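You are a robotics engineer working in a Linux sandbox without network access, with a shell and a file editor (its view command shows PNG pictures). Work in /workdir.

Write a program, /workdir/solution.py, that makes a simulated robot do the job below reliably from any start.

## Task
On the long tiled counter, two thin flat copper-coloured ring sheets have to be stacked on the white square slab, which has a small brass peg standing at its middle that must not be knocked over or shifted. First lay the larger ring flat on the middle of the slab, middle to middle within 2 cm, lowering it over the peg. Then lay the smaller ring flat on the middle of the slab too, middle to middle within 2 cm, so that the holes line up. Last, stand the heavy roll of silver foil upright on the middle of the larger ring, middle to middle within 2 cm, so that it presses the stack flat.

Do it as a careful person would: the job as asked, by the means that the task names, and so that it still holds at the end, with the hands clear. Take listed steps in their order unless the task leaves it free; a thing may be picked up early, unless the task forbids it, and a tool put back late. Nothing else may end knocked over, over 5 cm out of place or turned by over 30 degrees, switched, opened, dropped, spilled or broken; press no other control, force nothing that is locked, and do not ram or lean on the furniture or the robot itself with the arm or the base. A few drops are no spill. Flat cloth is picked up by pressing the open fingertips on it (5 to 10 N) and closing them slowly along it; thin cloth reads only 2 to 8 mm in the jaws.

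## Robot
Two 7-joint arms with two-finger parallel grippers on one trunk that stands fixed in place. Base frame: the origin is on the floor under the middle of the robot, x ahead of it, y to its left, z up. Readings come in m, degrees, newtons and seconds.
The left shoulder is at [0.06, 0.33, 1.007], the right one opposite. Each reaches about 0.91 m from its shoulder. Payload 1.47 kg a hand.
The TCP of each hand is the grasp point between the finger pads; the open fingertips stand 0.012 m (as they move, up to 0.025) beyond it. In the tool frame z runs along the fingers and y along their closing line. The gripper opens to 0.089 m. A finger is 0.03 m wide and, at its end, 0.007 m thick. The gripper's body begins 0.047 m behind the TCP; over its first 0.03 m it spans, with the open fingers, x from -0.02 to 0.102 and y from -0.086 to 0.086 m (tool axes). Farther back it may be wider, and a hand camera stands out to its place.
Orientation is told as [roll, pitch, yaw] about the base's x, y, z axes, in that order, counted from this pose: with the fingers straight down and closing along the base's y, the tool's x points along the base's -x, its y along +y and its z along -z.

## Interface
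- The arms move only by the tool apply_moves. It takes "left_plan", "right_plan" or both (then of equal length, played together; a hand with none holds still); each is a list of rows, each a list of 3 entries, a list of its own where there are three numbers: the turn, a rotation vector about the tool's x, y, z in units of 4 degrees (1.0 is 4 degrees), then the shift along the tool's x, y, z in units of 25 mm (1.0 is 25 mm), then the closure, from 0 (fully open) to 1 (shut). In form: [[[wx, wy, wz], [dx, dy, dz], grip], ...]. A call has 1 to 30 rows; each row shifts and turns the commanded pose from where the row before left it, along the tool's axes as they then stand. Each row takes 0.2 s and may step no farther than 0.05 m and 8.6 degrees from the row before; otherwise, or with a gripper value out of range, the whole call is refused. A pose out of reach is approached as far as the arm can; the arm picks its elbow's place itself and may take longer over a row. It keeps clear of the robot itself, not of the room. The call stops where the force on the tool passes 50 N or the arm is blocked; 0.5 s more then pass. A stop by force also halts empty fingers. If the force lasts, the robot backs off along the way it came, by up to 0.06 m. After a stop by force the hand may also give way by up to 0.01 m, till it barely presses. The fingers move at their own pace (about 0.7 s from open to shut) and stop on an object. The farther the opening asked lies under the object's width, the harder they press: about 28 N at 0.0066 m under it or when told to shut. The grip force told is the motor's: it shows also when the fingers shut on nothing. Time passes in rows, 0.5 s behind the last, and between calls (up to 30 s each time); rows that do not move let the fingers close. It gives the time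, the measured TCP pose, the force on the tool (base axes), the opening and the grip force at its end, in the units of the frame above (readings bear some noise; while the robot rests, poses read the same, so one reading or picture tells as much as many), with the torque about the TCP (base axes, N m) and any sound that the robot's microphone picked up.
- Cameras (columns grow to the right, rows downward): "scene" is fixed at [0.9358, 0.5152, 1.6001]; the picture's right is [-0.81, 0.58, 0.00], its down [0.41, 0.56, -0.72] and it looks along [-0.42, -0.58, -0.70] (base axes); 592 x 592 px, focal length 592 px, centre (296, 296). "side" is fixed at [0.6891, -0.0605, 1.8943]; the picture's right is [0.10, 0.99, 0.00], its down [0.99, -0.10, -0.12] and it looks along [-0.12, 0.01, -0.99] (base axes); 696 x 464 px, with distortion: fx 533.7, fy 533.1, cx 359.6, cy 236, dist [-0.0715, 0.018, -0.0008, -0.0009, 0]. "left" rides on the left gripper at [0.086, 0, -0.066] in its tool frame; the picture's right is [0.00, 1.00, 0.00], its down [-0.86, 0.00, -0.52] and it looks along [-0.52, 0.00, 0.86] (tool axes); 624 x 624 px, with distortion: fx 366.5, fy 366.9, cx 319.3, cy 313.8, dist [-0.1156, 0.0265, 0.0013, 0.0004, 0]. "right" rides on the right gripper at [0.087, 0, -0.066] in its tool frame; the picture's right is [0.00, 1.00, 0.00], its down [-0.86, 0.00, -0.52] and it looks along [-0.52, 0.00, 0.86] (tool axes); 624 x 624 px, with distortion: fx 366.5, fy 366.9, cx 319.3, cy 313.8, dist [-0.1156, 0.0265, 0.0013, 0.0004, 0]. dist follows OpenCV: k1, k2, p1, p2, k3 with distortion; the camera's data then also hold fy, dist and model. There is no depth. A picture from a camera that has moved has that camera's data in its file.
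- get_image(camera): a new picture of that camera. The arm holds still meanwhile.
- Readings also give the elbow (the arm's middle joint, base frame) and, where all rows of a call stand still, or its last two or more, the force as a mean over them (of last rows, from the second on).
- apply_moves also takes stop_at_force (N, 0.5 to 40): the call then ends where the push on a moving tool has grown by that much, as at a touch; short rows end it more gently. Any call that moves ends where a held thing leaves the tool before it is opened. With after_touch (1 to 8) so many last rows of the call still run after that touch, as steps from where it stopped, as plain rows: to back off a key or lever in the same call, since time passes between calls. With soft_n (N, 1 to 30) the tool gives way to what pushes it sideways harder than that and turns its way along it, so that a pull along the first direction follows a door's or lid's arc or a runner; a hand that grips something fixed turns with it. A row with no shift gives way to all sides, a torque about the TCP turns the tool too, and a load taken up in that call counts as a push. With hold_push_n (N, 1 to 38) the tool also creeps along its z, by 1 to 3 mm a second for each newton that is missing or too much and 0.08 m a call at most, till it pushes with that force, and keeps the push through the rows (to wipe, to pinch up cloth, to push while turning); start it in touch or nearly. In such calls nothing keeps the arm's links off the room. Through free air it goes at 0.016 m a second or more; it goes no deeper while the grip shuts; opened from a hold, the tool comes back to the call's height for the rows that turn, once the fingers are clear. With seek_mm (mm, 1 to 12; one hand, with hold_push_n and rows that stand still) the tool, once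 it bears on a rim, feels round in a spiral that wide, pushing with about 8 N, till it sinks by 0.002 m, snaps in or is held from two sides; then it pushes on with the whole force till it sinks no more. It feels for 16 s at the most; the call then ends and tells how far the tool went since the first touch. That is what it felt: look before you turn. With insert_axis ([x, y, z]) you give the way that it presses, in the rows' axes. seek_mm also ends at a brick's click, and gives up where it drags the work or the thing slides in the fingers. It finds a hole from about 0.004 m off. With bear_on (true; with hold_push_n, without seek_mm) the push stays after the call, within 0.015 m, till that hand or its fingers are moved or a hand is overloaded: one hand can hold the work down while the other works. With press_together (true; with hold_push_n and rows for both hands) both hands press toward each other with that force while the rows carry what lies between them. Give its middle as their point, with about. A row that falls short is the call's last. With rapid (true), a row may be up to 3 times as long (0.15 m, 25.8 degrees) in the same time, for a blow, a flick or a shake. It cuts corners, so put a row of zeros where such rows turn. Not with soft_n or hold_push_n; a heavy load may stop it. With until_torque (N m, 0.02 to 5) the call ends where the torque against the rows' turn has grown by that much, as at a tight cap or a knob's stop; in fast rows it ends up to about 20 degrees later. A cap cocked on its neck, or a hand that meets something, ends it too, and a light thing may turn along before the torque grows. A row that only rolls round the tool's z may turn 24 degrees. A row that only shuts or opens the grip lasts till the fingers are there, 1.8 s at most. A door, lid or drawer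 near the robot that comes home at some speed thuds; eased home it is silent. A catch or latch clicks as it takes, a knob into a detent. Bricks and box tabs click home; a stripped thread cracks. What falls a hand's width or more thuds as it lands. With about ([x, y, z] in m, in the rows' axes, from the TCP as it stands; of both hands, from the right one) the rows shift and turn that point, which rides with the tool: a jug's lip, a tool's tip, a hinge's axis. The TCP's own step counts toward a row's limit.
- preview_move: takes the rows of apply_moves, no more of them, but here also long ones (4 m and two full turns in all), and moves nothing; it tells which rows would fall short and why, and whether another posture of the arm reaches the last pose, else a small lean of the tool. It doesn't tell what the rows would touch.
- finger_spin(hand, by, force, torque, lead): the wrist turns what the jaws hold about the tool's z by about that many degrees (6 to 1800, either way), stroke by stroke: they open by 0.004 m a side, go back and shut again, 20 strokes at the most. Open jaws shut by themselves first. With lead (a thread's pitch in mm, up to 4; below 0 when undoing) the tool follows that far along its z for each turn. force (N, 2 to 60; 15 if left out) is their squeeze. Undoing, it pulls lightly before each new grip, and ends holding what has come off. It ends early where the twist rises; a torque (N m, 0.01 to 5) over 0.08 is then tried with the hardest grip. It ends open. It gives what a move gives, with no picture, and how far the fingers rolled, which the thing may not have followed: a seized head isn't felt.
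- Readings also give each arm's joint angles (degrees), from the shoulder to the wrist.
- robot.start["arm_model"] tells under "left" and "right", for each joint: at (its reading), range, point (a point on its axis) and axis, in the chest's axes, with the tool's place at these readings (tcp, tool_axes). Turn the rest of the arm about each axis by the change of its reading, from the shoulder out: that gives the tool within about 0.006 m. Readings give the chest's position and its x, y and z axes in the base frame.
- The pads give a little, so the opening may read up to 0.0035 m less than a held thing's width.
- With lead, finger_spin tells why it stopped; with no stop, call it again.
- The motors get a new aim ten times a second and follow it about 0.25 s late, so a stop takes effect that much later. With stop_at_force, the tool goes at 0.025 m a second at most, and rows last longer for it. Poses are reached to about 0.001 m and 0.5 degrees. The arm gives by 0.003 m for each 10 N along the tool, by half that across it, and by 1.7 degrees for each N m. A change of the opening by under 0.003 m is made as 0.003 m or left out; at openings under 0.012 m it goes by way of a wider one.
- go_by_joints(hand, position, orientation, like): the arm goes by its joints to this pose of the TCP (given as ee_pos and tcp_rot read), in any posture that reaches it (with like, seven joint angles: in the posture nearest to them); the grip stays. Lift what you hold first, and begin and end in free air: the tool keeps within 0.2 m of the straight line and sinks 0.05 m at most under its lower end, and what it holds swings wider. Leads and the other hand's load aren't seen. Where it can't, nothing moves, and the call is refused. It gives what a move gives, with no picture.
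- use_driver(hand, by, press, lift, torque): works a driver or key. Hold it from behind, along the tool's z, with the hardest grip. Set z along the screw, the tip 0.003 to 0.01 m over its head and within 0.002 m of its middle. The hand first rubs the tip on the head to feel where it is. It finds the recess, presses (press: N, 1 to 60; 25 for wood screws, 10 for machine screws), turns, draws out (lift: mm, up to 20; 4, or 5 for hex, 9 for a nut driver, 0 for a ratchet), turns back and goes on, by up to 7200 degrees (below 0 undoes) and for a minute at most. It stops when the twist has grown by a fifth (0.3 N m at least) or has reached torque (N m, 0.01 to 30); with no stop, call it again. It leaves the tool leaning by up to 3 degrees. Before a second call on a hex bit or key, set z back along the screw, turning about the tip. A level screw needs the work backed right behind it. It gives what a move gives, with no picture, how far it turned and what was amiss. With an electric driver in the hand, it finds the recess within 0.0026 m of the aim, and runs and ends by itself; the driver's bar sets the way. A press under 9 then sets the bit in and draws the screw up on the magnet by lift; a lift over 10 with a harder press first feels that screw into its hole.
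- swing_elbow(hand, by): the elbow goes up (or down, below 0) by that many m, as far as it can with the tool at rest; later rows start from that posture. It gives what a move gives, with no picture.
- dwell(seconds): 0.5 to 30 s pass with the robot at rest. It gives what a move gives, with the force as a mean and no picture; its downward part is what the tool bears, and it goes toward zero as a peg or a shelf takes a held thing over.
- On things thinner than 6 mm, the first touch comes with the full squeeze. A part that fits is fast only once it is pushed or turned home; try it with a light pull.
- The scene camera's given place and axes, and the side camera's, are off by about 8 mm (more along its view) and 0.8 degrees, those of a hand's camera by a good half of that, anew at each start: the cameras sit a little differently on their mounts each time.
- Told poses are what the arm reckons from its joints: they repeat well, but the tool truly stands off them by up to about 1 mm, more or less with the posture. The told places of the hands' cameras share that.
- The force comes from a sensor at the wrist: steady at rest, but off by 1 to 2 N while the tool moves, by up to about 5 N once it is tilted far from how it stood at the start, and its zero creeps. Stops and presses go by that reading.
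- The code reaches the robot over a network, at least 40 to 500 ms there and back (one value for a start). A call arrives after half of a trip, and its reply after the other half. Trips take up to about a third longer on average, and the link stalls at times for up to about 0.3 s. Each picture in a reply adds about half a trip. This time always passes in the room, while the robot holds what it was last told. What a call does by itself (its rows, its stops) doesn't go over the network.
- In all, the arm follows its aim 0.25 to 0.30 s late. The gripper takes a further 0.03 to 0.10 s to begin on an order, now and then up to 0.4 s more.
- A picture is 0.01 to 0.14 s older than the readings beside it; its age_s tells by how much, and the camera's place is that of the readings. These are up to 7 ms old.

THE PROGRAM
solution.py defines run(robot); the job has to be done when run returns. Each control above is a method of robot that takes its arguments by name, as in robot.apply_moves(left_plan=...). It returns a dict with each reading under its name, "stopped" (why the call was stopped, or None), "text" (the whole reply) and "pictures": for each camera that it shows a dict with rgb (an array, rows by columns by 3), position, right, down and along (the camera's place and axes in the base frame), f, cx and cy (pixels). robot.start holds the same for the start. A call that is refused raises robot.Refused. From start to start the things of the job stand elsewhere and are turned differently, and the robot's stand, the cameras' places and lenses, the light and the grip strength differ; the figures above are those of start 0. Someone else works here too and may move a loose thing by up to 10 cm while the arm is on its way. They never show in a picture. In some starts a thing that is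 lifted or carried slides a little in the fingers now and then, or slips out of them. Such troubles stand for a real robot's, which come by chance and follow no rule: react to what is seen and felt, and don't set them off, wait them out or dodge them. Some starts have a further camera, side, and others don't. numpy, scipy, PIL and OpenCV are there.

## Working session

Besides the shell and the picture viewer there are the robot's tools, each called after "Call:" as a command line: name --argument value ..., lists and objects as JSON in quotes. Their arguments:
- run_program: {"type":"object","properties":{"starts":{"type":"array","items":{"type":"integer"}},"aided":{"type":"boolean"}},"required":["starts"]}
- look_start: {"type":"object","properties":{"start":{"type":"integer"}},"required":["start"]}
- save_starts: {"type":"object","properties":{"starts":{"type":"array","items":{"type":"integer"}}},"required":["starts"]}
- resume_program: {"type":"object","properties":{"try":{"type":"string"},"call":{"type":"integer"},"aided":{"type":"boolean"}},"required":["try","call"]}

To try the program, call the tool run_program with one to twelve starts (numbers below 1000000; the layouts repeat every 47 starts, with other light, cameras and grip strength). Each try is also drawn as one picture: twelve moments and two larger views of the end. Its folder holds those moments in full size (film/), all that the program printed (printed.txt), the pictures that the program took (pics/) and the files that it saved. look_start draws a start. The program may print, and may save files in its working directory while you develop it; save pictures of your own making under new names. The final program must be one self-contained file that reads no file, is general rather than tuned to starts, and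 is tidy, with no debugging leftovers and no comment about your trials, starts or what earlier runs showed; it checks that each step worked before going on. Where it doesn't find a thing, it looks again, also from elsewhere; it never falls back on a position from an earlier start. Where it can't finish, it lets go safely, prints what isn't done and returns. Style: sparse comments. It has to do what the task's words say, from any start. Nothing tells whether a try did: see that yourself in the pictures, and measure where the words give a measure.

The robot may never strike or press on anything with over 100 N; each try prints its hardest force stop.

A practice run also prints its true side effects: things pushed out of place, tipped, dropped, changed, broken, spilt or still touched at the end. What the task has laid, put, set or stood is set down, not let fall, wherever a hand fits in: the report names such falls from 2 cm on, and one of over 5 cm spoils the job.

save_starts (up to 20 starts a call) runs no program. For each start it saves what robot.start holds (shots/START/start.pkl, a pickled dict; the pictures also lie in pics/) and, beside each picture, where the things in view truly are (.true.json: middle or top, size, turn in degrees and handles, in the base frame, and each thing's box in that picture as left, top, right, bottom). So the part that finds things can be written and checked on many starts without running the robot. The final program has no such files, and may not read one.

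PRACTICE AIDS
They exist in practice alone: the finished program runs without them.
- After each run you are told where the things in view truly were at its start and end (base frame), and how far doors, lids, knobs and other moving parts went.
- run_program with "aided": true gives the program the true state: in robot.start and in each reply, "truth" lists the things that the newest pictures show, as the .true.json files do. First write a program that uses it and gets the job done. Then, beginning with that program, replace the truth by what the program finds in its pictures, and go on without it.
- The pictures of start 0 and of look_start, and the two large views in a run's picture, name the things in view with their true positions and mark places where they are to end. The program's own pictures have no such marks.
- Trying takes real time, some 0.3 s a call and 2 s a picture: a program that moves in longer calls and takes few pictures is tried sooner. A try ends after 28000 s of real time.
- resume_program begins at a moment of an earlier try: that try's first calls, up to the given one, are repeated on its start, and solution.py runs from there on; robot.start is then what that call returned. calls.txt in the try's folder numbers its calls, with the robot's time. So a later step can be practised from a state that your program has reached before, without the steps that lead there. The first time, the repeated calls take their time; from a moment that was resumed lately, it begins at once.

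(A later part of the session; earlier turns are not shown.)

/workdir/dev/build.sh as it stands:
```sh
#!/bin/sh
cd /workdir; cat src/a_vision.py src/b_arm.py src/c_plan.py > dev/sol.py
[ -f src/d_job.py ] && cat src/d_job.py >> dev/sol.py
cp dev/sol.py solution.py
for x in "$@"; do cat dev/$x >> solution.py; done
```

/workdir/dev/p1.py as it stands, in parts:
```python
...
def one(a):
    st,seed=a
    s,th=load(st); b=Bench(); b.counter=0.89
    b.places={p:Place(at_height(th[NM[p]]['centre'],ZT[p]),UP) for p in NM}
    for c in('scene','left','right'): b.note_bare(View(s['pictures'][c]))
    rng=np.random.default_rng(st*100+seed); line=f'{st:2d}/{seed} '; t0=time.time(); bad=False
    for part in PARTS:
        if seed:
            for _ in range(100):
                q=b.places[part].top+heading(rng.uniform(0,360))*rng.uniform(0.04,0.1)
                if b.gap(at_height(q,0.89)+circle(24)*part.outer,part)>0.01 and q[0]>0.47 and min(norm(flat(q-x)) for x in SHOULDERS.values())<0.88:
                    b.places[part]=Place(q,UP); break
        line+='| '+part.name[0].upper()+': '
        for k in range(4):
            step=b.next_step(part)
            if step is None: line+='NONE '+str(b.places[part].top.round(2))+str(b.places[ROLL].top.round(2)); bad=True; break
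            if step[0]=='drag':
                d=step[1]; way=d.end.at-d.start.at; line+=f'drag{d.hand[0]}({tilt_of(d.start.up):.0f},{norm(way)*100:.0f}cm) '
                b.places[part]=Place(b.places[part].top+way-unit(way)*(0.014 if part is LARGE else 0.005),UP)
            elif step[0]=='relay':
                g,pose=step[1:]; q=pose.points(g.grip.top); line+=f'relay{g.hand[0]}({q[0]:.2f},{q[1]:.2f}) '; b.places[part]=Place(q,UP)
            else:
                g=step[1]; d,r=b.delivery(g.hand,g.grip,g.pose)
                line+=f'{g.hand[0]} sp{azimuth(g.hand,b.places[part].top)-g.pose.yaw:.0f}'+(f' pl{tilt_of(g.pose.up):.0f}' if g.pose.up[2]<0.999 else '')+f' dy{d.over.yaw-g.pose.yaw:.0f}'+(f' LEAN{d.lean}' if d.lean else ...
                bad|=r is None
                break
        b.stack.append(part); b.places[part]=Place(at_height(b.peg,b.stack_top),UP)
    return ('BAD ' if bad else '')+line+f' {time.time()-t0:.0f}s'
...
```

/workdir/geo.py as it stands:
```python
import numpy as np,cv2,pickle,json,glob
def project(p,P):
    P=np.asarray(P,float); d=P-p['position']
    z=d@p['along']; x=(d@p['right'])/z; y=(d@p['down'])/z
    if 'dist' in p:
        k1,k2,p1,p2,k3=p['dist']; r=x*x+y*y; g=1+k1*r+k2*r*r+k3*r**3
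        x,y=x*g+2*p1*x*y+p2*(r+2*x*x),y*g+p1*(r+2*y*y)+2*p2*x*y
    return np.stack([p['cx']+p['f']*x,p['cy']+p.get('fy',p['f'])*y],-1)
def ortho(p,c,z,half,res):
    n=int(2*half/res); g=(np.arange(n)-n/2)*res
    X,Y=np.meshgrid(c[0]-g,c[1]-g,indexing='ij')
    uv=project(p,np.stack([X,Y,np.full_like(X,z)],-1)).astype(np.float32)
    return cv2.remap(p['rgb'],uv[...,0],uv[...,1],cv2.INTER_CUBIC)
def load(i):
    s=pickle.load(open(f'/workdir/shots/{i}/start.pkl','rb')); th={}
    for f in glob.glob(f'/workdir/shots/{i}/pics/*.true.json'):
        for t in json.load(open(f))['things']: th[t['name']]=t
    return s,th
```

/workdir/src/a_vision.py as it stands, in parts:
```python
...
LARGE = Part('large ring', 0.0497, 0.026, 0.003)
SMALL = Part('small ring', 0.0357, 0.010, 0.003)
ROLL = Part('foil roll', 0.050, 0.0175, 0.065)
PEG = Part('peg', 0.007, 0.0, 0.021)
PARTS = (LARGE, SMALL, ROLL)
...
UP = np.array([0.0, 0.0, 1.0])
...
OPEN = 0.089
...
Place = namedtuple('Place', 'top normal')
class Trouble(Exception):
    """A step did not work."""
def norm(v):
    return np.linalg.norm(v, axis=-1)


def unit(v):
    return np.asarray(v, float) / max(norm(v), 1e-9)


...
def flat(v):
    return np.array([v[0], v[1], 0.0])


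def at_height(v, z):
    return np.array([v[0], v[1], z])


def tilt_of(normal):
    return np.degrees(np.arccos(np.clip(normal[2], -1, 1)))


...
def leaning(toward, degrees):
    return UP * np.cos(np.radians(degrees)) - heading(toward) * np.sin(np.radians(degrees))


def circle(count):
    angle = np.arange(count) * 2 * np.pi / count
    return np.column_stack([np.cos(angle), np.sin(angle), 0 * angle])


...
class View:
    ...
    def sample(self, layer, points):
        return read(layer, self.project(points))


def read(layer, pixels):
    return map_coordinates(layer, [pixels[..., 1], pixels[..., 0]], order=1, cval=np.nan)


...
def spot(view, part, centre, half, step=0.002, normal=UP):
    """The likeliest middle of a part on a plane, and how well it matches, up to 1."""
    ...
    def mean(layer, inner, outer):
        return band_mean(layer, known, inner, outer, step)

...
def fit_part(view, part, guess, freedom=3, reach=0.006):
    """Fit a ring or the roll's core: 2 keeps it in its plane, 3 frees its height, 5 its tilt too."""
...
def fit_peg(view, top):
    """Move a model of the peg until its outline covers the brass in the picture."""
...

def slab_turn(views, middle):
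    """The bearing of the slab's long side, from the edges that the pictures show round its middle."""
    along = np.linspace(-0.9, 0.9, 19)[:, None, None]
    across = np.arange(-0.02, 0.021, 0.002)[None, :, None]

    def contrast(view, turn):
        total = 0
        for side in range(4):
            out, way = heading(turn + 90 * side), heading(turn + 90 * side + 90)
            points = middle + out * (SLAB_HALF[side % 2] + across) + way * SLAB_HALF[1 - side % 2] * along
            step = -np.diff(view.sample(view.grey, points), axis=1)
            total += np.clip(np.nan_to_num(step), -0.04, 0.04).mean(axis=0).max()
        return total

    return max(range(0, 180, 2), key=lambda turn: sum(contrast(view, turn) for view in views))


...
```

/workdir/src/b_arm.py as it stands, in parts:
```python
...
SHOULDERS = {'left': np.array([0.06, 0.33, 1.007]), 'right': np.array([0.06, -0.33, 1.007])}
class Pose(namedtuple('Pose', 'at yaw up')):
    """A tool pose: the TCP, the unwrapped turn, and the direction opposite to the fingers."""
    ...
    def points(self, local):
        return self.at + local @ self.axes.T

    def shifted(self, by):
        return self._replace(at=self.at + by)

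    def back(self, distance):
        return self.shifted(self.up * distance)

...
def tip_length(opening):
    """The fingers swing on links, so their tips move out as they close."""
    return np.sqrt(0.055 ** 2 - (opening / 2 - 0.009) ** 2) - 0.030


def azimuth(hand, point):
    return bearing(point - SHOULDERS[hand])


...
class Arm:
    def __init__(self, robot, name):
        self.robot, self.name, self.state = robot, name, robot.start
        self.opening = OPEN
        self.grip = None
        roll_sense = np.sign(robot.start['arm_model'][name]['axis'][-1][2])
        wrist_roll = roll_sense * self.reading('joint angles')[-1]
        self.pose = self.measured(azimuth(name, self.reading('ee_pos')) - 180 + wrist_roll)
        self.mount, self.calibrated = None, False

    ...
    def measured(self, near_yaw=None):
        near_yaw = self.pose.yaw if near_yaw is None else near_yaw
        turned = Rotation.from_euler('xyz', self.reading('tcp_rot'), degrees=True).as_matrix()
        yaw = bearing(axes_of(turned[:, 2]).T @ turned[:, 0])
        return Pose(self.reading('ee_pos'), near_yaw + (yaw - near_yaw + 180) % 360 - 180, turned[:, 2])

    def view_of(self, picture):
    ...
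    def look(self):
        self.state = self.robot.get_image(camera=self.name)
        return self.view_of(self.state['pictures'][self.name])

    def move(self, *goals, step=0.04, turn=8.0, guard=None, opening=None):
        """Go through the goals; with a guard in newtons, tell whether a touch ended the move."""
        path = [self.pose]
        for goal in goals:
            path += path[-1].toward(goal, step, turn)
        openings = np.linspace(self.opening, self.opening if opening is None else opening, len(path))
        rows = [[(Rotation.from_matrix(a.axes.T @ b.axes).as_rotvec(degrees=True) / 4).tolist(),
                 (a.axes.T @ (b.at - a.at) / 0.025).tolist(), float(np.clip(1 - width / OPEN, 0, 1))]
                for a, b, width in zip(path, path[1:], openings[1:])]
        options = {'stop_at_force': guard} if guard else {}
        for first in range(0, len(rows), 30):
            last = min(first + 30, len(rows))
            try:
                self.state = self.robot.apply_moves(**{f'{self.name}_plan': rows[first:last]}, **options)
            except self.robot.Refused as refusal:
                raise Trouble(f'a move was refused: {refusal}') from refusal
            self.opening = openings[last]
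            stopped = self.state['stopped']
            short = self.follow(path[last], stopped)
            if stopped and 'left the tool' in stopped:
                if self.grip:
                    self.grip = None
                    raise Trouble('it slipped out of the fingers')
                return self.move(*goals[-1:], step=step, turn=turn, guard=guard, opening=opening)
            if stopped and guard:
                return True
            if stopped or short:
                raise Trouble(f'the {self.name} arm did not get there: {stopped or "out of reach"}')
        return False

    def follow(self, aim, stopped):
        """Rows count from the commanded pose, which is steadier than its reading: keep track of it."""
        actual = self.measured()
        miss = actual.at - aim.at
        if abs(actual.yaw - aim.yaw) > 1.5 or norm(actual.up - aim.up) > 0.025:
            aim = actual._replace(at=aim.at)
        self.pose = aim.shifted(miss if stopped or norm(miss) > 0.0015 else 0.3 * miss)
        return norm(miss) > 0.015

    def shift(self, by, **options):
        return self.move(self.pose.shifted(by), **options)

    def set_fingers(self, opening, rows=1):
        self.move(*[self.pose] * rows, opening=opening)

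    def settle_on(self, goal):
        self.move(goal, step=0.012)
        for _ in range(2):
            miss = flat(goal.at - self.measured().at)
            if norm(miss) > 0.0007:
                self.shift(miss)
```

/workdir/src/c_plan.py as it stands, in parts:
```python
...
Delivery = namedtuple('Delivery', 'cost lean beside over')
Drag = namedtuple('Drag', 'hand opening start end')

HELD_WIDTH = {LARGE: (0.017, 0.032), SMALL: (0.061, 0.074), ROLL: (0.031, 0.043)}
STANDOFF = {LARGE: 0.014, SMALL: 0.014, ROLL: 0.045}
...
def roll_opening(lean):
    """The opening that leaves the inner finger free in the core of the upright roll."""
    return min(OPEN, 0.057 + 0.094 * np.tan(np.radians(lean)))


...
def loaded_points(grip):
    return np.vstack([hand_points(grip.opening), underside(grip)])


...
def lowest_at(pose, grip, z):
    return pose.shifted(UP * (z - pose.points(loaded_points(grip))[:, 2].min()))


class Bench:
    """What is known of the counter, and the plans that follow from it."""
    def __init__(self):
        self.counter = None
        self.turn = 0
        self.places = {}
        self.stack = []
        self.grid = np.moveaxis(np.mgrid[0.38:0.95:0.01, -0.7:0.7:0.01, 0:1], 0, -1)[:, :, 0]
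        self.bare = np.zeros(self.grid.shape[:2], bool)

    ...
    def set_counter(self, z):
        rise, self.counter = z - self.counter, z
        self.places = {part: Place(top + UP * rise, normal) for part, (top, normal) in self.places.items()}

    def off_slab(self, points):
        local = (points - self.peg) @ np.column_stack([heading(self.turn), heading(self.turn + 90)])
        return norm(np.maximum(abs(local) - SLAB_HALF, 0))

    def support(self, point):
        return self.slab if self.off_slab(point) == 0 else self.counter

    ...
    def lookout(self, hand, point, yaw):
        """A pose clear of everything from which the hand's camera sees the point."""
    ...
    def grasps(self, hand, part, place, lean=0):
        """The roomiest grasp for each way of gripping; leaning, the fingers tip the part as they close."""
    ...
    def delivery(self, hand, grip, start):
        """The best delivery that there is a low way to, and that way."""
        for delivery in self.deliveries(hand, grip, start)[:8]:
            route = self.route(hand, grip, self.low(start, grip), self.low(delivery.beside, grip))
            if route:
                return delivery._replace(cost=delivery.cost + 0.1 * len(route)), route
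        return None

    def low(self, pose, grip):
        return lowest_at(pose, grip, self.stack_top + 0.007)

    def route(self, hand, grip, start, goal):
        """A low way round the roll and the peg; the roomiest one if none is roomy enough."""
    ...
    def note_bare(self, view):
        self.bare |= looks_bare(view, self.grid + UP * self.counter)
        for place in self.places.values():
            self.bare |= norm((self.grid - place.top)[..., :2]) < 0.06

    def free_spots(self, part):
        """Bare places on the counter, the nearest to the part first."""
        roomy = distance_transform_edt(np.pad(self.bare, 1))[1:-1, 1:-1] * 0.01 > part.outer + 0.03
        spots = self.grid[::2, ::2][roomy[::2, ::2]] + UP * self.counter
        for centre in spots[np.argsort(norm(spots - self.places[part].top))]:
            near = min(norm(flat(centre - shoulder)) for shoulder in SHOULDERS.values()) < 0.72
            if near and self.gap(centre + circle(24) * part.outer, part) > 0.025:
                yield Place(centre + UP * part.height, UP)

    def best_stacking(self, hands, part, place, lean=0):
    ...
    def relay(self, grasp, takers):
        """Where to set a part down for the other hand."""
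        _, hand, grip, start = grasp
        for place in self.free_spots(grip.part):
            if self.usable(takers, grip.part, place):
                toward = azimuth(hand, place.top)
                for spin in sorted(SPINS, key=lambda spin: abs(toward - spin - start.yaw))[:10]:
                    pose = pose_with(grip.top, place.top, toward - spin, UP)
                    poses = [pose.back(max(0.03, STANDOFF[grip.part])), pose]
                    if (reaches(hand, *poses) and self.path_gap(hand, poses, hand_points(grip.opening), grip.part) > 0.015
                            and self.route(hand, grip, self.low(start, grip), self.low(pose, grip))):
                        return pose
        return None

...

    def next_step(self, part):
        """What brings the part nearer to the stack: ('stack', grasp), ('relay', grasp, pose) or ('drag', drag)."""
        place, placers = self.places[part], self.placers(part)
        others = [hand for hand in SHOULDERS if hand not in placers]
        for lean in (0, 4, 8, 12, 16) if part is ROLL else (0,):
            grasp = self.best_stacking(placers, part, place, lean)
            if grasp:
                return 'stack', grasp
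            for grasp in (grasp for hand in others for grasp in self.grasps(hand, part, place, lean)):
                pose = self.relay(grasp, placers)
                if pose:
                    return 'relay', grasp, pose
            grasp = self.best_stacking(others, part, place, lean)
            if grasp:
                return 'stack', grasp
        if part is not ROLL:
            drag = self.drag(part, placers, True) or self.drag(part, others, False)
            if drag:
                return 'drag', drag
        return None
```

View /tmp/a.png

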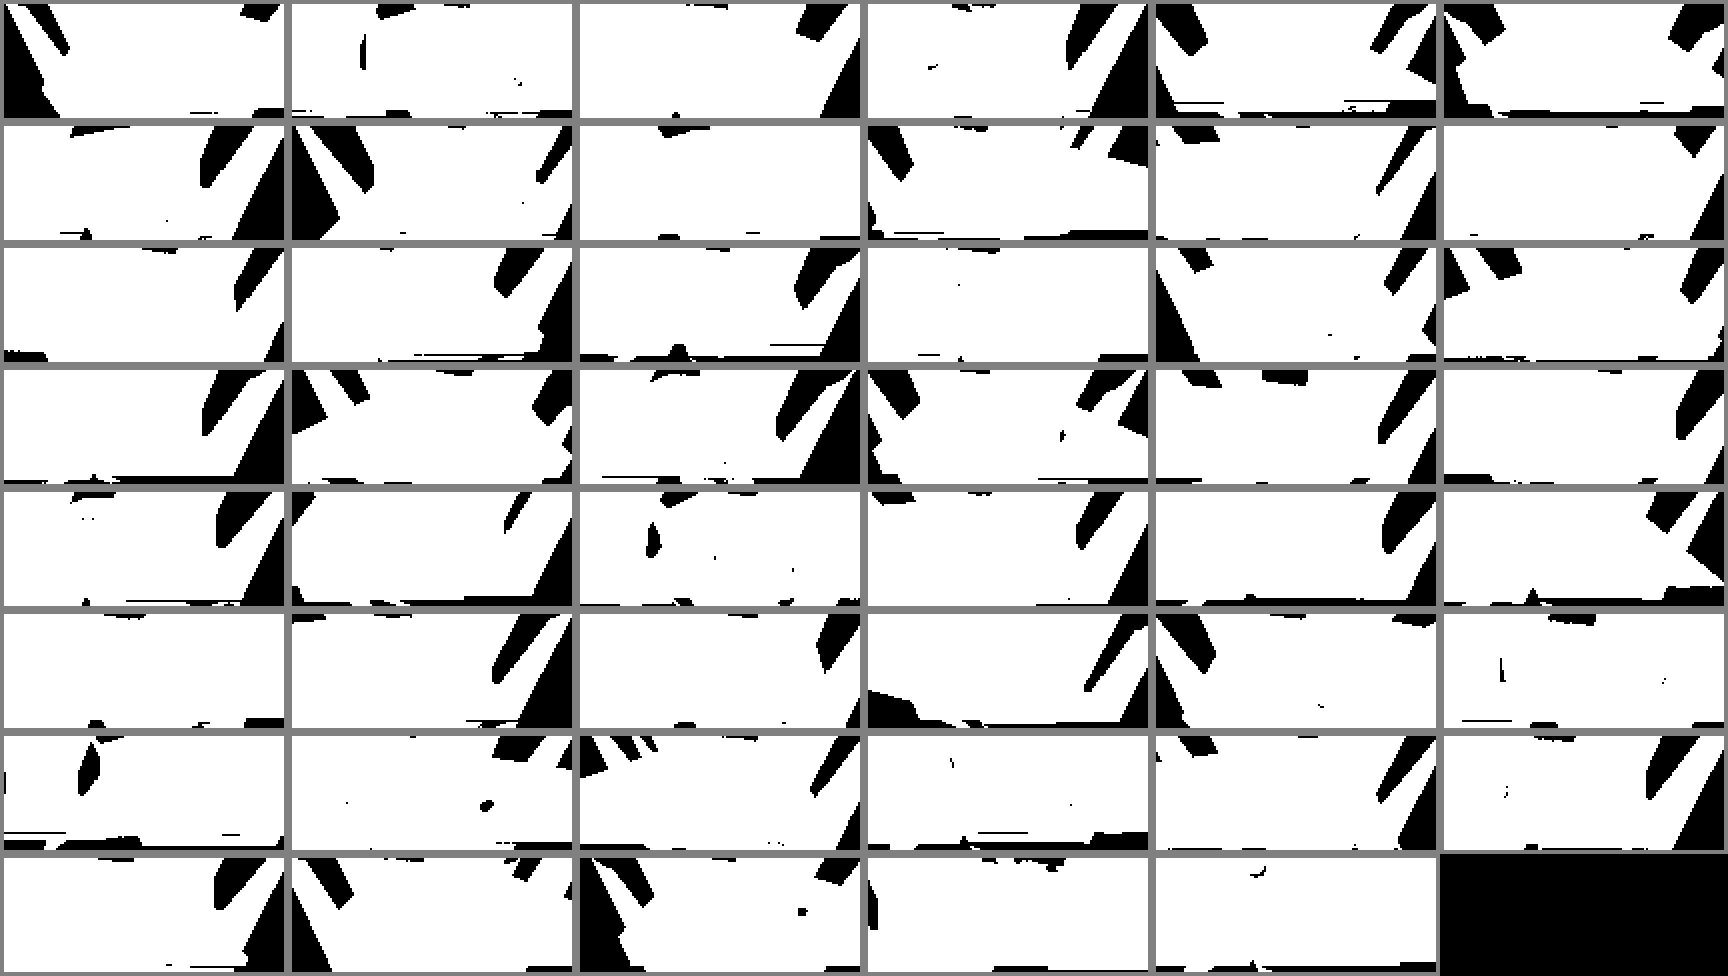

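```bash
cd /workdir && python3 - <<'EOF'
s=open('src/c_plan.py').read()
s=s.replace("np.mgrid[0.38:0.95","np.mgrid[0.34:0.95")
s=s.replace("""        roomy = distance_transform_edt(np.pad(self.bare, 1))[1:-1, 1:-1] * 0.01 > part.outer + 0.03
""","""        top_only = self.bare & np.pad(self.bare, ((4, 0), (0, 0)))[:-4]  # the front face looks like the top
        roomy = distance_transform_edt(np.pad(top_only, 1))[1:-1, 1:-1] * 0.01 > part.outer + 0.03
""")
s=s.replace("Drag = namedtuple('Drag', 'hand opening start end')","Relay = namedtuple('Relay', 'hand grip pose end')\nDrag = namedtuple('Drag', 'hand opening pose end')")
s=s.replace("""self.low(pose, grip))):
                        return pose
""","""self.low(pose, grip))):
                        return Relay(hand, grip, start, pose)
""")
a=s.index("    def next_step(")
s=s[:a]+'''    def next_step(self, part):
        """The grasp for stacking the part, or else a relay or a drag that brings it within reach."""
        place, placers = self.places[part], self.placers(part)
        others = [hand for hand in SHOULDERS if hand not in placers]
        for lean in (0, 4, 8, 12, 16) if part is ROLL else (0,):
            relays = (self.relay(grasp, placers) for hand in others for grasp in self.grasps(hand, part, place, lean))
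            step = (self.best_stacking(placers, part, place, lean) or next(filter(None, relays), None)
                    or self.best_stacking(others, part, place, lean))
            if step:
                return step
        return None if part is ROLL else self.drag(part, placers, True) or self.drag(part, others, False)
'''
open('src/c_plan.py','w').write(s)
s=open('dev/p1.py').read()
s=s.replace("step[0]=='drag'","isinstance(step,Drag)").replace("step[0]=='relay'","isinstance(step,Relay)").replace("d=step[1];","d=step;").replace("d.start","d.pose").replace("g,pose=step[1:]","g,pose=step,step.end").replace("g=step[1];","g=step;")
open('dev/p1.py','w').write(s)
s=open('src/b_arm.py').read()
s=s.replace("def move(self, *goals, step=0.04, turn=8.0, guard=None, opening=None):","def move(self, *goals, step=0.04, turn=8.0, guard=None, opening=None, pressing=False):")
s=s.replace("short = self.follow(path[last], stopped)","short = self.follow(path[last], stopped, pressing)")
s=s.replace("guard=guard, opening=opening)","guard=guard, opening=opening, pressing=pressing)")
s=s.replace("def follow(self, aim, stopped):","def follow(self, aim, stopped, pressing):")
s=s.replace("""        actual = self.measured()
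        miss = actual.at - aim.at
""","""        if pressing and not stopped:
            self.pose = aim
            return False
        actual = self.measured(aim.yaw)
        miss = actual.at - aim.at
""")
s=s.replace("self.move(*[self.pose] * rows, opening=opening)","self.move(*[self.pose] * rows, opening=opening, pressing=True)")
s=s.replace("""        self.move(goal, step=0.012)
        for _ in range(2):
            miss = flat(goal.at - self.measured().at)
            if norm(miss) > 0.0007:
                self.shift(miss)
""","""        self.move(goal, step=0.012)
        for _ in range(2):
            miss = goal.at - self.measured().at
            if norm(miss * [1, 1, 0.6]) > 0.0008:
                self.shift(miss)
""")
open('src/b_arm.py','w').write(s)
EOF
cat > src/d_job.py <<'EOF'


# ---------------------------------------------------------------- the job

SURE = {LARGE: 0.75, SMALL: 0.75, ROLL: 0.6, PEG: 0.5}
LIKELY = {LARGE: 0.45, SMALL: 0.5, ROLL: 0.35, PEG: 0.3}
WHOLE_COUNTER = (np.array([0.7, 0, 0]), (0.4, 0.8))


class Job:
    def __init__(self, robot):
        self.robot = robot
        self.arms = {name: Arm(robot, name) for name in SHOULDERS}
        self.fixed = {name: np.zeros(3) for name in robot.start['pictures'] if name not in SHOULDERS}
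        self.bench = Bench()
        self.parked = set()

    # ------------------------------------------------------------ finding

    def fixed_view(self, name):
        view = View(self.robot.get_image(camera=name)['pictures'][name])
        view.position += self.fixed[name]
        return view

    def find_counter(self, views):
        """The rings' known sizes tell how far away the counter is."""
        middle, half = WHOLE_COUNTER
        heights = []
        for view in views:
            for part in (LARGE, SMALL):
                finds = [spot(view, part, at_height(middle, z), half, 0.004) for z in np.arange(0.7, 1.06, 0.05)]
                top, score = max(finds, key=lambda find: find[1])
                place = score > SURE[part] and fit_part(view, part, Place(top, UP))
                if place:
                    heights.append(place.top[2] - part.height)
        if heights:
            self.bench.counter = float(np.median(heights))

    def sight(self, view, part, least, area=WHOLE_COUNTER):
        bench = self.bench
        level = bench.slab + PEG.height / 2 if part is PEG else bench.counter + part.height
        top, score = spot(view, part, at_height(area[0], level), area[1])
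        return at_height(top, level + PEG.height / 2 * (part is PEG)) if score > least[part] else None

    def note(self, views, parts, least):
        """Take each part's place from the first view that shows it; tell which ones were not seen."""
        missing = []
        for part in parts:
            top = next((top for view in views if (top := self.sight(view, part, least)) is not None), None)
            if top is None:
                missing.append(part)
            else:
                self.bench.places[part] = Place(top, UP)
        return missing

    def sweep(self):
        """Views from the hands, high over the counter."""
        for hand, y in (('left', 0.45), ('left', 0.1), ('right', -0.1), ('right', -0.45)):
            at = np.array([0.56, y, 1.2])
            toward = azimuth(hand, at)
            yield self.visit(hand, Pose(at, toward - 180, leaning(toward, 35))).look()

    def search(self, parts):
        """Look for things again: with the hands out of the fixed cameras' way, then from the hands."""
        self.park(*SHOULDERS)
        views = [self.fixed_view(name) for name in self.fixed]
        missing = self.note(views, parts, SURE)
        for view in self.sweep() if missing else []:
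            views.insert(0, view)
            missing = self.note([view], missing, SURE)
            if not missing:
                break
        missing = self.note(views, missing, LIKELY)
        if missing:
            raise Trouble('cannot find the ' + ', '.join(part.name for part in missing))

    def survey(self):
        bench, pictures = self.bench, self.robot.start['pictures']
        near = [arm.view_of(pictures[name]) for name, arm in self.arms.items() if name in pictures]
        far = {name: View(pictures[name]) for name in self.fixed}
        self.find_counter(near + list(far.values()))
        if bench.counter is None:
            near = list(self.sweep())
            self.find_counter(near)
        if bench.counter is None:
            raise Trouble('cannot find the rings')
        missing = self.note(near, PARTS + (PEG,), SURE)
        for name, view in far.items():
            seen = [(place.top, self.sight(view, part, SURE)) for part, place in bench.places.items()]
            errors = [true - top for true, top in seen if top is not None and norm(true - top) < 0.07]
            if errors:
                self.fixed[name] = np.median(errors, axis=0)
                view.position += self.fixed[name]
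        missing = self.note(list(far.values()), missing, SURE)
        if missing:
            self.search(missing)
        for view in near + list(far.values()):
            bench.note_bare(view)
        self.examine_slab(near + list(far.values()))

    def measure_peg(self, view):
        top = self.sight(view, PEG, LIKELY, (self.bench.peg, (0.14, 0.14)))
        top = None if top is None else fit_peg(view, top)
        if top is not None:
            self.bench.places[PEG] = Place(top, UP)
        return top is not None

    def examine_slab(self, views):
        bench = self.bench
        for spin in (180, 110, 250):
            hand = min(SHOULDERS, key=lambda hand: norm(flat(bench.peg - SHOULDERS[hand])))
            view = self.look_at(hand, bench.peg, azimuth(hand, bench.peg) - spin)
            if self.measure_peg(view):
                bench.turn = slab_turn(views + [view], at_height(bench.peg, bench.slab))
                return
            self.search([PEG])
        raise Trouble('cannot make out the peg')

    def measure(self, view, part, half=0.14):
        """The place of a part that lies near where it was last seen."""
        bench, known = self.bench, self.bench.places[part]
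        top, score = spot(view, part, known.top, (half, half), normal=known.normal)
        place = fit_part(view, part, Place(top, known.normal), 5) if score > LIKELY[part] / 2 else None
        if place is None or (tilt_of(place.normal) > 5 and self.may_lean(part, place)):
            return place
        place = fit_part(view, part, Place(place.top, UP))
        if place and part is ROLL:
            level = bench.support(place.top) + part.height
            if abs(level - place.top[2]) < 0.005 or bench.off_slab(place.top) > part.outer:
                place = fit_part(view, part, Place(slide_to(view, place.top, level), UP), 2)
        return place

    def may_lean(self, part, place):
        over_edge = 0 < self.bench.off_slab(place.top) < part.outer
        return over_edge or norm(flat(place.top - self.bench.peg)) < part.outer + LARGE.outer

    def watch_others(self, view, busy):
        """Someone may have moved a thing that the hand has to get past."""
        for part in PARTS:
            if part is not busy and part not in self.bench.stack:
                known = self.bench.places[part].top
                top = self.sight(view, part, SURE, (known, (0.15, 0.15)))
                if top is not None and norm(flat(top - known)) > 0.04 * norm(view.position - top):
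                    self.bench.places[part] = Place(top, UP)

    def glance(self, busy):
        near_roll = norm(flat(self.bench.places[ROLL].top - self.bench.places[busy].top)) < 0.35
        if busy is not ROLL and near_roll:
            for name in list(self.fixed)[:1]:
                self.watch_others(self.fixed_view(name), busy)

    def examine(self, hand, part, yaw):
        bench = self.bench
        view = self.look_at(hand, bench.places[part].top, yaw)
        if self.lies_stacked(view, part):
            return
        place = self.measure(view, part)
        if place is None:
            self.search([part])
            raise Trouble('it was not where it had been')
        if part is not ROLL and bench.off_slab(place.top) > part.outer and abs(place.top[2] - part.height - bench.counter) < 0.03:
            bench.set_counter(place.top[2] - part.height)
        bench.places[part] = place
        self.watch_others(view, part)

    def lies_stacked(self, view, part):
        """If the part lies flat round the peg, count it as stacked."""
        bench = self.bench
        top = at_height(bench.peg, bench.stack_top + part.height)
        if part is SMALL:
            cover, beyond = (view.sample(view.warm, top + circle(36) * radius) > 0.2 for radius in (0.019, 0.06))
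            peg = fit_peg(view, bench.peg)
            good = cover.mean() > 0.9 and beyond.mean() < 0.1 and peg is not None and norm(peg - bench.peg) < 0.004
        else:
            guess, score = spot(view, part, top, (0.045, 0.045))
            place = score > LIKELY[part] and fit_part(view, part, Place(guess, UP))
            good = place and norm(flat(place.top - top)) < 0.012 and abs(place.top[2] - top[2]) < 0.005
            top = at_height(place.top, top[2]) if good else top
        if good:
            bench.places[part] = Place(top, UP)
            bench.stack.append(part)
        return bool(good)

    # ------------------------------------------------------------ getting about

    def rise(self, arm, first=0.0):
        """Back out along the fingers, then go up clear of everything."""
        if first:
            arm.move(arm.pose.back(first), step=0.006)
        if self.bench.counter is not None and arm.pose.at[2] < self.bench.counter + 0.115:
            below = at_height(arm.pose.points(np.array([0.02, 0, 0.02])), self.bench.counter)
            arm.move(self.bench.lookout(arm.name, below, arm.pose.yaw) or arm.pose.shifted(UP * 0.1), step=0.02)

    def park(self, *hands):
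        for hand in hands:
            if hand not in self.parked:
                arm, at = self.arms[hand], np.array([0.36, 1.5 * SHOULDERS[hand][1], 1.17])
                self.rise(arm)
                toward = azimuth(hand, at)
                arm.move(Pose(at, np.clip(arm.pose.yaw, toward - 300, toward - 60), UP), opening=OPEN)
                self.parked.add(hand)

    def visit(self, hand, pose, opening=None):
        if pose is None:
            raise Trouble('it is out of reach')
        arm = self.arms[hand]
        self.park(*(other for other in SHOULDERS if other != hand))
        self.parked.discard(hand)
        self.rise(arm)
        arm.move(pose, opening=opening)
        return arm

    def look_at(self, hand, point, yaw):
        return self.visit(hand, self.bench.lookout(hand, point, yaw), OPEN).look()

    # ------------------------------------------------------------ handling

    def close_in(self, step, part, opening, lift):
        """Stop just short of the step's pose, look once more and correct the aim."""
        bench, before = self.bench, self.bench.places[part]
        arm = self.visit(step.hand, bench.lookout(step.hand, before.top, step.pose.yaw), opening)
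        if arm.move(step.pose.shifted(lift), step=0.005, guard=8):
            raise Trouble('something is in the way')
        view = arm.look()
        place = self.measure(view, part, 0.03) or self.measure(view, part)
        if place is None:
            raise Trouble('it is no longer there')
        bench.places[part] = place
        if norm(flat(place.top - before.top)) > 0.005:
            raise Trouble('it has been moved')
        pose = step.pose.shifted(place.top - before.top)
        arm.settle_on(pose.shifted(lift * 0.999))
        return arm, pose

    def take(self, step):
        grip, part = step.grip, step.grip.part
        arm, pose = self.close_in(step, part, grip.opening, step.pose.up * STANDOFF[part])
        self.glance(part)
        if part is ROLL:
            if arm.move(pose, step=0.004, guard=6):
                raise Trouble('the finger missed the core')
            arm.set_fingers(0.03, rows=6)
        elif arm.move(pose.back(-0.003), step=0.002, guard=3):
            if (arm.pose.at - pose.at) @ pose.up > 0.005:
                raise Trouble('the fingers came down on something')
            arm.move(arm.pose.back(-0.001), pressing=True)
        arm.set_fingers(0)
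        least, most = HELD_WIDTH[part]
        if not least < arm.width < most:
            arm.set_fingers(grip.opening)
            raise Trouble('the fingers did not get hold of it')
        deeper = 0 if part is ROLL else tip_length(arm.width) - tip_length(grip.opening)
        arm.grip = grip._replace(opening=arm.width, top=grip.top + UP * deeper)
        arm.origin = pose
        arm.settle_on(self.bench.low(pose, arm.grip))
        self.check_hold(arm)
        return arm

    def check_hold(self, arm):
        least, most = HELD_WIDTH[arm.grip.part]
        if not least < arm.width < most:
            arm.grip = None
            raise Trouble('it slipped out of the fingers')

    def measure_held(self, arm, view):
        grip, tool = arm.grip, arm.measured()
        self.check_hold(arm)
        guess = Place(tool.points(grip.top), tool.axes @ grip.normal)
        top, _ = spot(view, grip.part, guess.top, (0.025, 0.025), normal=guess.normal)
        place = fit_part(view, grip.part, guess, 5) or fit_part(view, grip.part, guess._replace(top=top), 5, 0.008)
        if place and np.degrees(norm(place.normal - tool.up)) < 4:
            place = fit_part(view, grip.part, Place(place.top, tool.up))
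        if place is None:
            raise Trouble('cannot see how it lies in the fingers')
        arm.grip = grip._replace(top=(place.top - tool.at) @ tool.axes, normal=place.normal @ tool.axes)

    def carry(self, arm, route, *then):
        if not route:
            raise Trouble('there is no clear way')
        start = self.bench.low(arm.pose, arm.grip)
        arm.move(*([start] if norm(start.at - arm.pose.at) > 0.003 else []), *route, *then, step=0.02, turn=6)
        self.check_hold(arm)

    def lower(self, arm, floor):
        """Go down to a touch; tell whether it came where the floor is."""
        rest = lowest_at(arm.pose, arm.grip, floor)
        heavy = arm.grip.part is ROLL
        touched = arm.move(rest.shifted(-UP * 0.012), step=0.003 if heavy else 0.002, guard=7 if heavy else 3)
        return touched and arm.pose.at[2] < rest.at[2] + 0.006

    def release(self, arm):
        part, lean, arm.grip = arm.grip.part, tilt_of(arm.pose.up), None
        arm.opening = arm.width - 0.003
        if part is ROLL:
            arm.set_fingers(roll_opening(lean), rows=4 + int(lean / 2))
        else:
            arm.set_fingers(arm.width + 0.009)
        self.rise(arm, STANDOFF[part])

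    def stack(self, step):
        bench, arm, part = self.bench, self.take(step), step.grip.part
        looked = False
        for _ in range(6):
            plan = bench.delivery(arm.name, arm.grip, arm.pose)
            if plan is None:
                raise Trouble('there is no way to the peg')
            (_, _, beside, over), route = plan
            if looked and norm(beside.at - arm.pose.at) < 0.015 and abs(beside.yaw - arm.pose.yaw) < 6:
                arm.move(beside, step=0.012)
                arm.settle_on(over)
                if self.lower(arm, bench.stack_top):
                    bench.places[part] = Place(at_height(bench.peg, bench.stack_top + part.height), UP)
                    self.release(arm)
                    self.examine(arm.name, part, arm.pose.yaw)
                    return
                print(f'{part.name}: it did not go down over the peg')
                arm.move(over, beside, step=0.008)
            else:
                self.carry(arm, route, beside)
            view = arm.look()
            self.measure_held(arm, view)
            if not self.measure_peg(view):
                raise Trouble('cannot see the peg')
            looked = True
        raise Trouble('it does not go over the peg')

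    def put_down(self, arm, pose):
        bench, grip = self.bench, arm.grip
        self.carry(arm, bench.route(arm.name, grip, bench.low(arm.pose, grip), bench.low(pose, grip)))
        top = arm.pose.points(grip.top)
        floor = bench.support(top)
        if not self.lower(arm, floor):
            raise Trouble('it did not come to rest')
        bench.places[grip.part] = Place(at_height(top, floor + grip.part.height), UP)
        self.release(arm)

    def drag(self, step, part):
        bench = self.bench
        arm, pose = self.close_in(step, part, step.opening, UP * 0.014)
        before = bench.places[ROLL]
        self.glance(part)
        if bench.places[ROLL] is not before:
            raise Trouble('the roll has been moved')
        if not arm.move(pose.shifted(-UP * 0.004), step=0.002, guard=2.5):
            raise Trouble('the fingertip found no counter')
        arm.shift(UP * 0.0008, pressing=True)
        start, way = arm.pose.at, flat(step.end.at - pose.at)
        arm.shift(way, step=0.005, guard=12)
        bench.places[part] = Place(bench.places[part].top + flat(arm.pose.at - start), UP)
        arm.shift(UP * 0.014 - unit(way) * 0.002, step=0.007)

    def recover(self, part):
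        """Leave nothing in the fingers and get the hand clear."""
        for arm in self.arms.values():
            try:
                if arm.grip:
                    self.put_down(arm, arm.origin)
            except Trouble:
                if arm.grip:
                    self.lower(arm, self.bench.counter)
                    self.release(arm)
            if arm.pose.at[2] < self.bench.counter + 0.115:
                below = arm.pose.points(np.array([0, 0, 0.02]))
                if arm.lost:
                    self.bench.places[part] = Place(at_height(below, self.bench.support(below) + part.height), UP)
                self.rise(arm, STANDOFF[part])
            arm.lost = False

    def advance(self, part):
        """Look at the part, then do the next step with it."""
        bench, top = self.bench, self.bench.places[part].top
        step = bench.next_step(part)
        hand = step.hand if step else min(SHOULDERS, key=lambda hand: norm(top - SHOULDERS[hand]))
        self.examine(hand, part, step.pose.yaw if step else azimuth(hand, top) - 180)
        if part in bench.stack:
            return
        step = bench.next_step(part)
        if step is None:
            raise Trouble('no hand can get at it')
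        if step.hand != hand and norm(bench.places[part].top - top) > 0.003:
            return
        if isinstance(step, Drag):
            self.drag(step, part)
        elif isinstance(step, Relay):
            self.put_down(self.take(step), step.end)
        else:
            self.stack(step)

    def work(self):
        self.survey()
        for part in PARTS:
            for _ in range(16):
                try:
                    self.advance(part)
                except Trouble as trouble:
                    print(f'{part.name}: {trouble}')
                    self.recover(part)
                if part in self.bench.stack:
                    break
            else:
                return


def run(robot):
    job = Job(robot)
    for action in (job.work, lambda: job.park(*SHOULDERS)):
        try:
            action()
        except Trouble as trouble:
            print(f'Stopped: {trouble}')
    left = [part.name for part in PARTS if part not in job.bench.stack]
    print('Not stacked: ' + ', '.join(left) if left else 'Both rings and the roll are stacked over the peg.')
EOF
python3 - <<'EOF'
s=open('/workdir/src/a_vision.py').read()
s=s.replace("def slab_turn(","""def slide_to(view, point, z):
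    return view.position + (point - view.position) * (z - view.position[2]) / (point[2] - view.position[2])


def slab_turn(""")
open('/workdir/src/a_vision.py','w').write(s)
s=open('/workdir/src/b_arm.py').read()
s=s.replace("        self.grip = None\n        roll_sense","        self.grip, self.origin, self.lost = None, None, False\n        roll_sense")
s=s.replace("                    self.grip = None\n                    raise","                    self.grip, self.lost = None, True\n                    raise")
open('/workdir/src/b_arm.py','w').write(s)
s=open('/workdir/src/d_job.py').read()
s=s.replace("            arm.grip = None\n            raise Trouble('it slipped","            arm.grip, arm.lost = None, True\n            raise Trouble('it slipped")
open('/workdir/src/d_job.py','w').write(s)
EOF
cat > dev/dbg.py <<'EOF'


# ---- development wrapper
import builtins, pickle, traceback, time as _time
def log(*a):
    with open('log.txt','a') as f: builtins.print(*a,file=f)
def print(*a):
    builtins.print(*a); log('PRINT',*a)
def mm(v): return np.round(np.asarray(v,float)*1000,1).tolist()
TN={LARGE:'large bath ring',SMALL:'small bath ring',ROLL:'foil roll',PEG:'brass weight'}
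class Spy:
    def __init__(s,r): s.r=r; s.start=r.start; s.Refused=r.Refused; s.n=0; s.calls=0; s.truth={t['name']:t for t in r.start.get('truth',[])}; s.fresh=set(s.truth)
    def apply_moves(s,**k):
        o=s.r.apply_moves(**k); s.calls+=1; h='left' if 'left_plan' in k else 'right'
        log(f"   #{s.calls} t{o['time']:.1f} {h[0]} n{len(k[h+'_plan'])} g{k.get('stop_at_force','')} p{mm(o[h+'_ee_pos'])} r{o[h+'_tcp_rot']} F{o[h+'_ft_force']} T{o[h+'_ft_torque']} w{o[h+'_gripper_width']} {o[h+'_gripper_force']}",(o['stopped'] or '')[:60]); return o
    def get_image(s,camera):
        o=s.r.get_image(camera=camera); s.calls+=1
        s.fresh={t['name'] for t in o.get('truth',[])}
        for t in o.get('truth',[]): s.truth[t['name']]=t
        pickle.dump((o['pictures'][camera],{k:v for k,v in o.items() if k!='pictures'}),open(f'p{s.n:03d}_{camera}.pkl','wb'))
        log(f'   #{s.calls} pic {s.n} {camera}',{n[:5]:(t['centre'],t['tilt']) for n,t in s.truth.items() if n in s.fresh} or ''); s.n+=1; return o
def _err(job,part,top):
    t=job.robot.truth.get(TN[part])
    return '' if t is None else f'err {mm(top-np.array(t["centre"])-UP*part.height/2)}'
def _wrap(cls,name,after):
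    f=getattr(cls,name)
    def g(self,*a,**k):
        t=_time.process_time(); r=f(self,*a,**k); after(self,a,r,_time.process_time()-t); return r
    setattr(cls,name,g)
_wrap(Job,'measure',lambda j,a,r,t:log('measure',a[1].name,r and (mm(r.top),round(tilt_of(r.normal),1),_err(j,a[1],r.top))))
_wrap(Job,'measure_peg',lambda j,a,r,t:log('peg',r,mm(j.bench.peg),_err(j,PEG,j.bench.peg)))
_wrap(Job,'measure_held',lambda j,a,r,t:log('held',mm(a[0].grip.top),np.round(a[0].grip.normal,2),_err(j,a[0].grip.part,a[0].measured().points(a[0].grip.top))))
_wrap(Job,'lies_stacked',lambda j,a,r,t:r and log('STACKED',a[1].name,mm(j.bench.places[a[1]].top-j.bench.peg)))
_wrap(Job,'survey',lambda j,a,r,t:log('survey',j.bench.counter,j.bench.turn,{p.name:(mm(q.top),_err(j,p,q.top)) for p,q in j.bench.places.items()},{k:mm(v) for k,v in j.fixed.items()},[a.calibrated for a in j.arms.values()],f'{t:.1f}s'))
_wrap(Job,'lower',lambda j,a,r,t:log('lower',r,mm(a[0].pose.points(loaded_points(a[0].grip))[:,2].min()-a[1]),'lean',round(tilt_of(a[0].pose.up))))
_wrap(Bench,'next_step',lambda b,a,r,t:log('STEP',a[0].name,r and (type(r).__name__,r.hand,mm(r.pose.at),round(r.pose.yaw),round(tilt_of(r.pose.up)),mm(r.end.at) if hasattr(r,'end') else ''),f'{t:.1f}s'))
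_run=run
def run(robot):
    try: _run(Spy(robot))
    except Exception: log(traceback.format_exc()); raise
EOF
sh dev/build.sh dbg.py; python3 -c "import sys; sys.path.insert(0,'.'); import solution"; rm -f log.txt; python3 dev/p1.py [0] | grep -c BAD
```

```text
0
```

Call:
run_program --starts '[22]' --aided true

```text
start 22: the program crashed; ended at 11 s after 3 calls; force stops 0; side effects: none; picture: runs/014_start22/film.png
truly, at the start (base frame, m): large bath ring middle [0.681, 0.227, 0.891], turned -74.0 degrees; ointment slab middle [0.62, 0.05, 0.896], turned -90.0 degrees; small bath ring middle [0.467, -0.129, 0.891], turned -107.0 degrees; foil roll middle [0.506, -0.281, 0.922], turned -165.0 degrees; brass weight middle [0.62, 0.05, 0.912], turned 180.0 degrees
truly, at the end (base frame, m): large bath ring middle [0.681, 0.227, 0.891], turned -74.0 degrees; ointment slab middle [0.62, 0.05, 0.896], turned -90.0 degrees; small bath ring middle [0.467, -0.129, 0.891], turned -107.0 degrees; foil roll middle [0.506, -0.281, 0.922], turned -165.0 degrees; brass weight middle [0.62, 0.05, 0.912], turned 180.0 degrees; wooden block middle [0.905, 0.05, 0.912], turned 172.0 degrees
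Traceback (most recent call last):
  File "solution.py", line 1210, in run
    try: _run(Spy(robot))
         ~~~~^^^^^^^^^^^^
  File "solution.py", line 1167, in run
    action()
    ~~~~~~^^
  File "solution.py", line 1149, in work
    self.survey()
    ~~~~~~~~~~~^^
  File "solution.py", line 1199, in g
    t=_time.process_time(); r=f(self,*a,**k); after(self,a,r,_time.process_time()-t); return r
                              ~^^^^^^^^^^^^^
  File "solution.py", line 858, in survey
    self.examine_slab(near + list(far.values()))
    ~~~~~~~~~~~~~~~~~^^^^^^^^^^^^^^^^^^^^^^^^^^^
  File "solution.py", line 871, in examine_slab
    view = self.look_at(hand, bench.peg, azimuth(hand, bench.peg) - spin)
  File "solution.py", line 973, in look_at
    return self.visit(hand, self.bench.lookout(hand, point, yaw), OPEN).look()
           ~~~~~~~~~~~~~~~~~~~~~~~~~~~~~~~~~~~~~~~~~~~~~~~~~~~~~~~~~~~~~~~~~^^
  File "solution.py", line 397, in look
    return self.view_of(self.state['pictures'][self.name])
           ~~~~~~~~~~~~^^^^^^^^^^^^^^^^^^^^^^^^^^^^^^^^^^^
  File "solution.py", line 387, in view_of
    view, tool = View(picture), self.measured()
                                ~~~~~~~~~~~~~^^
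  File "solution.py", line 382, in measured
    turned = Rotation.from_euler('xyz', self.reading('tcp_rot'), degrees=True).as_matrix()
                                        ~~~~~~~~~~~~^^^^^^^^^^^
  File "solution.py", line 374, in reading
    return np.array(self.state[f'{self.name}_{key}'], float)
                    ~~~~~~~~~~^^^^^^^^^^^^^^^^^^^^^^
KeyError: 'left_tcp_rot'
```

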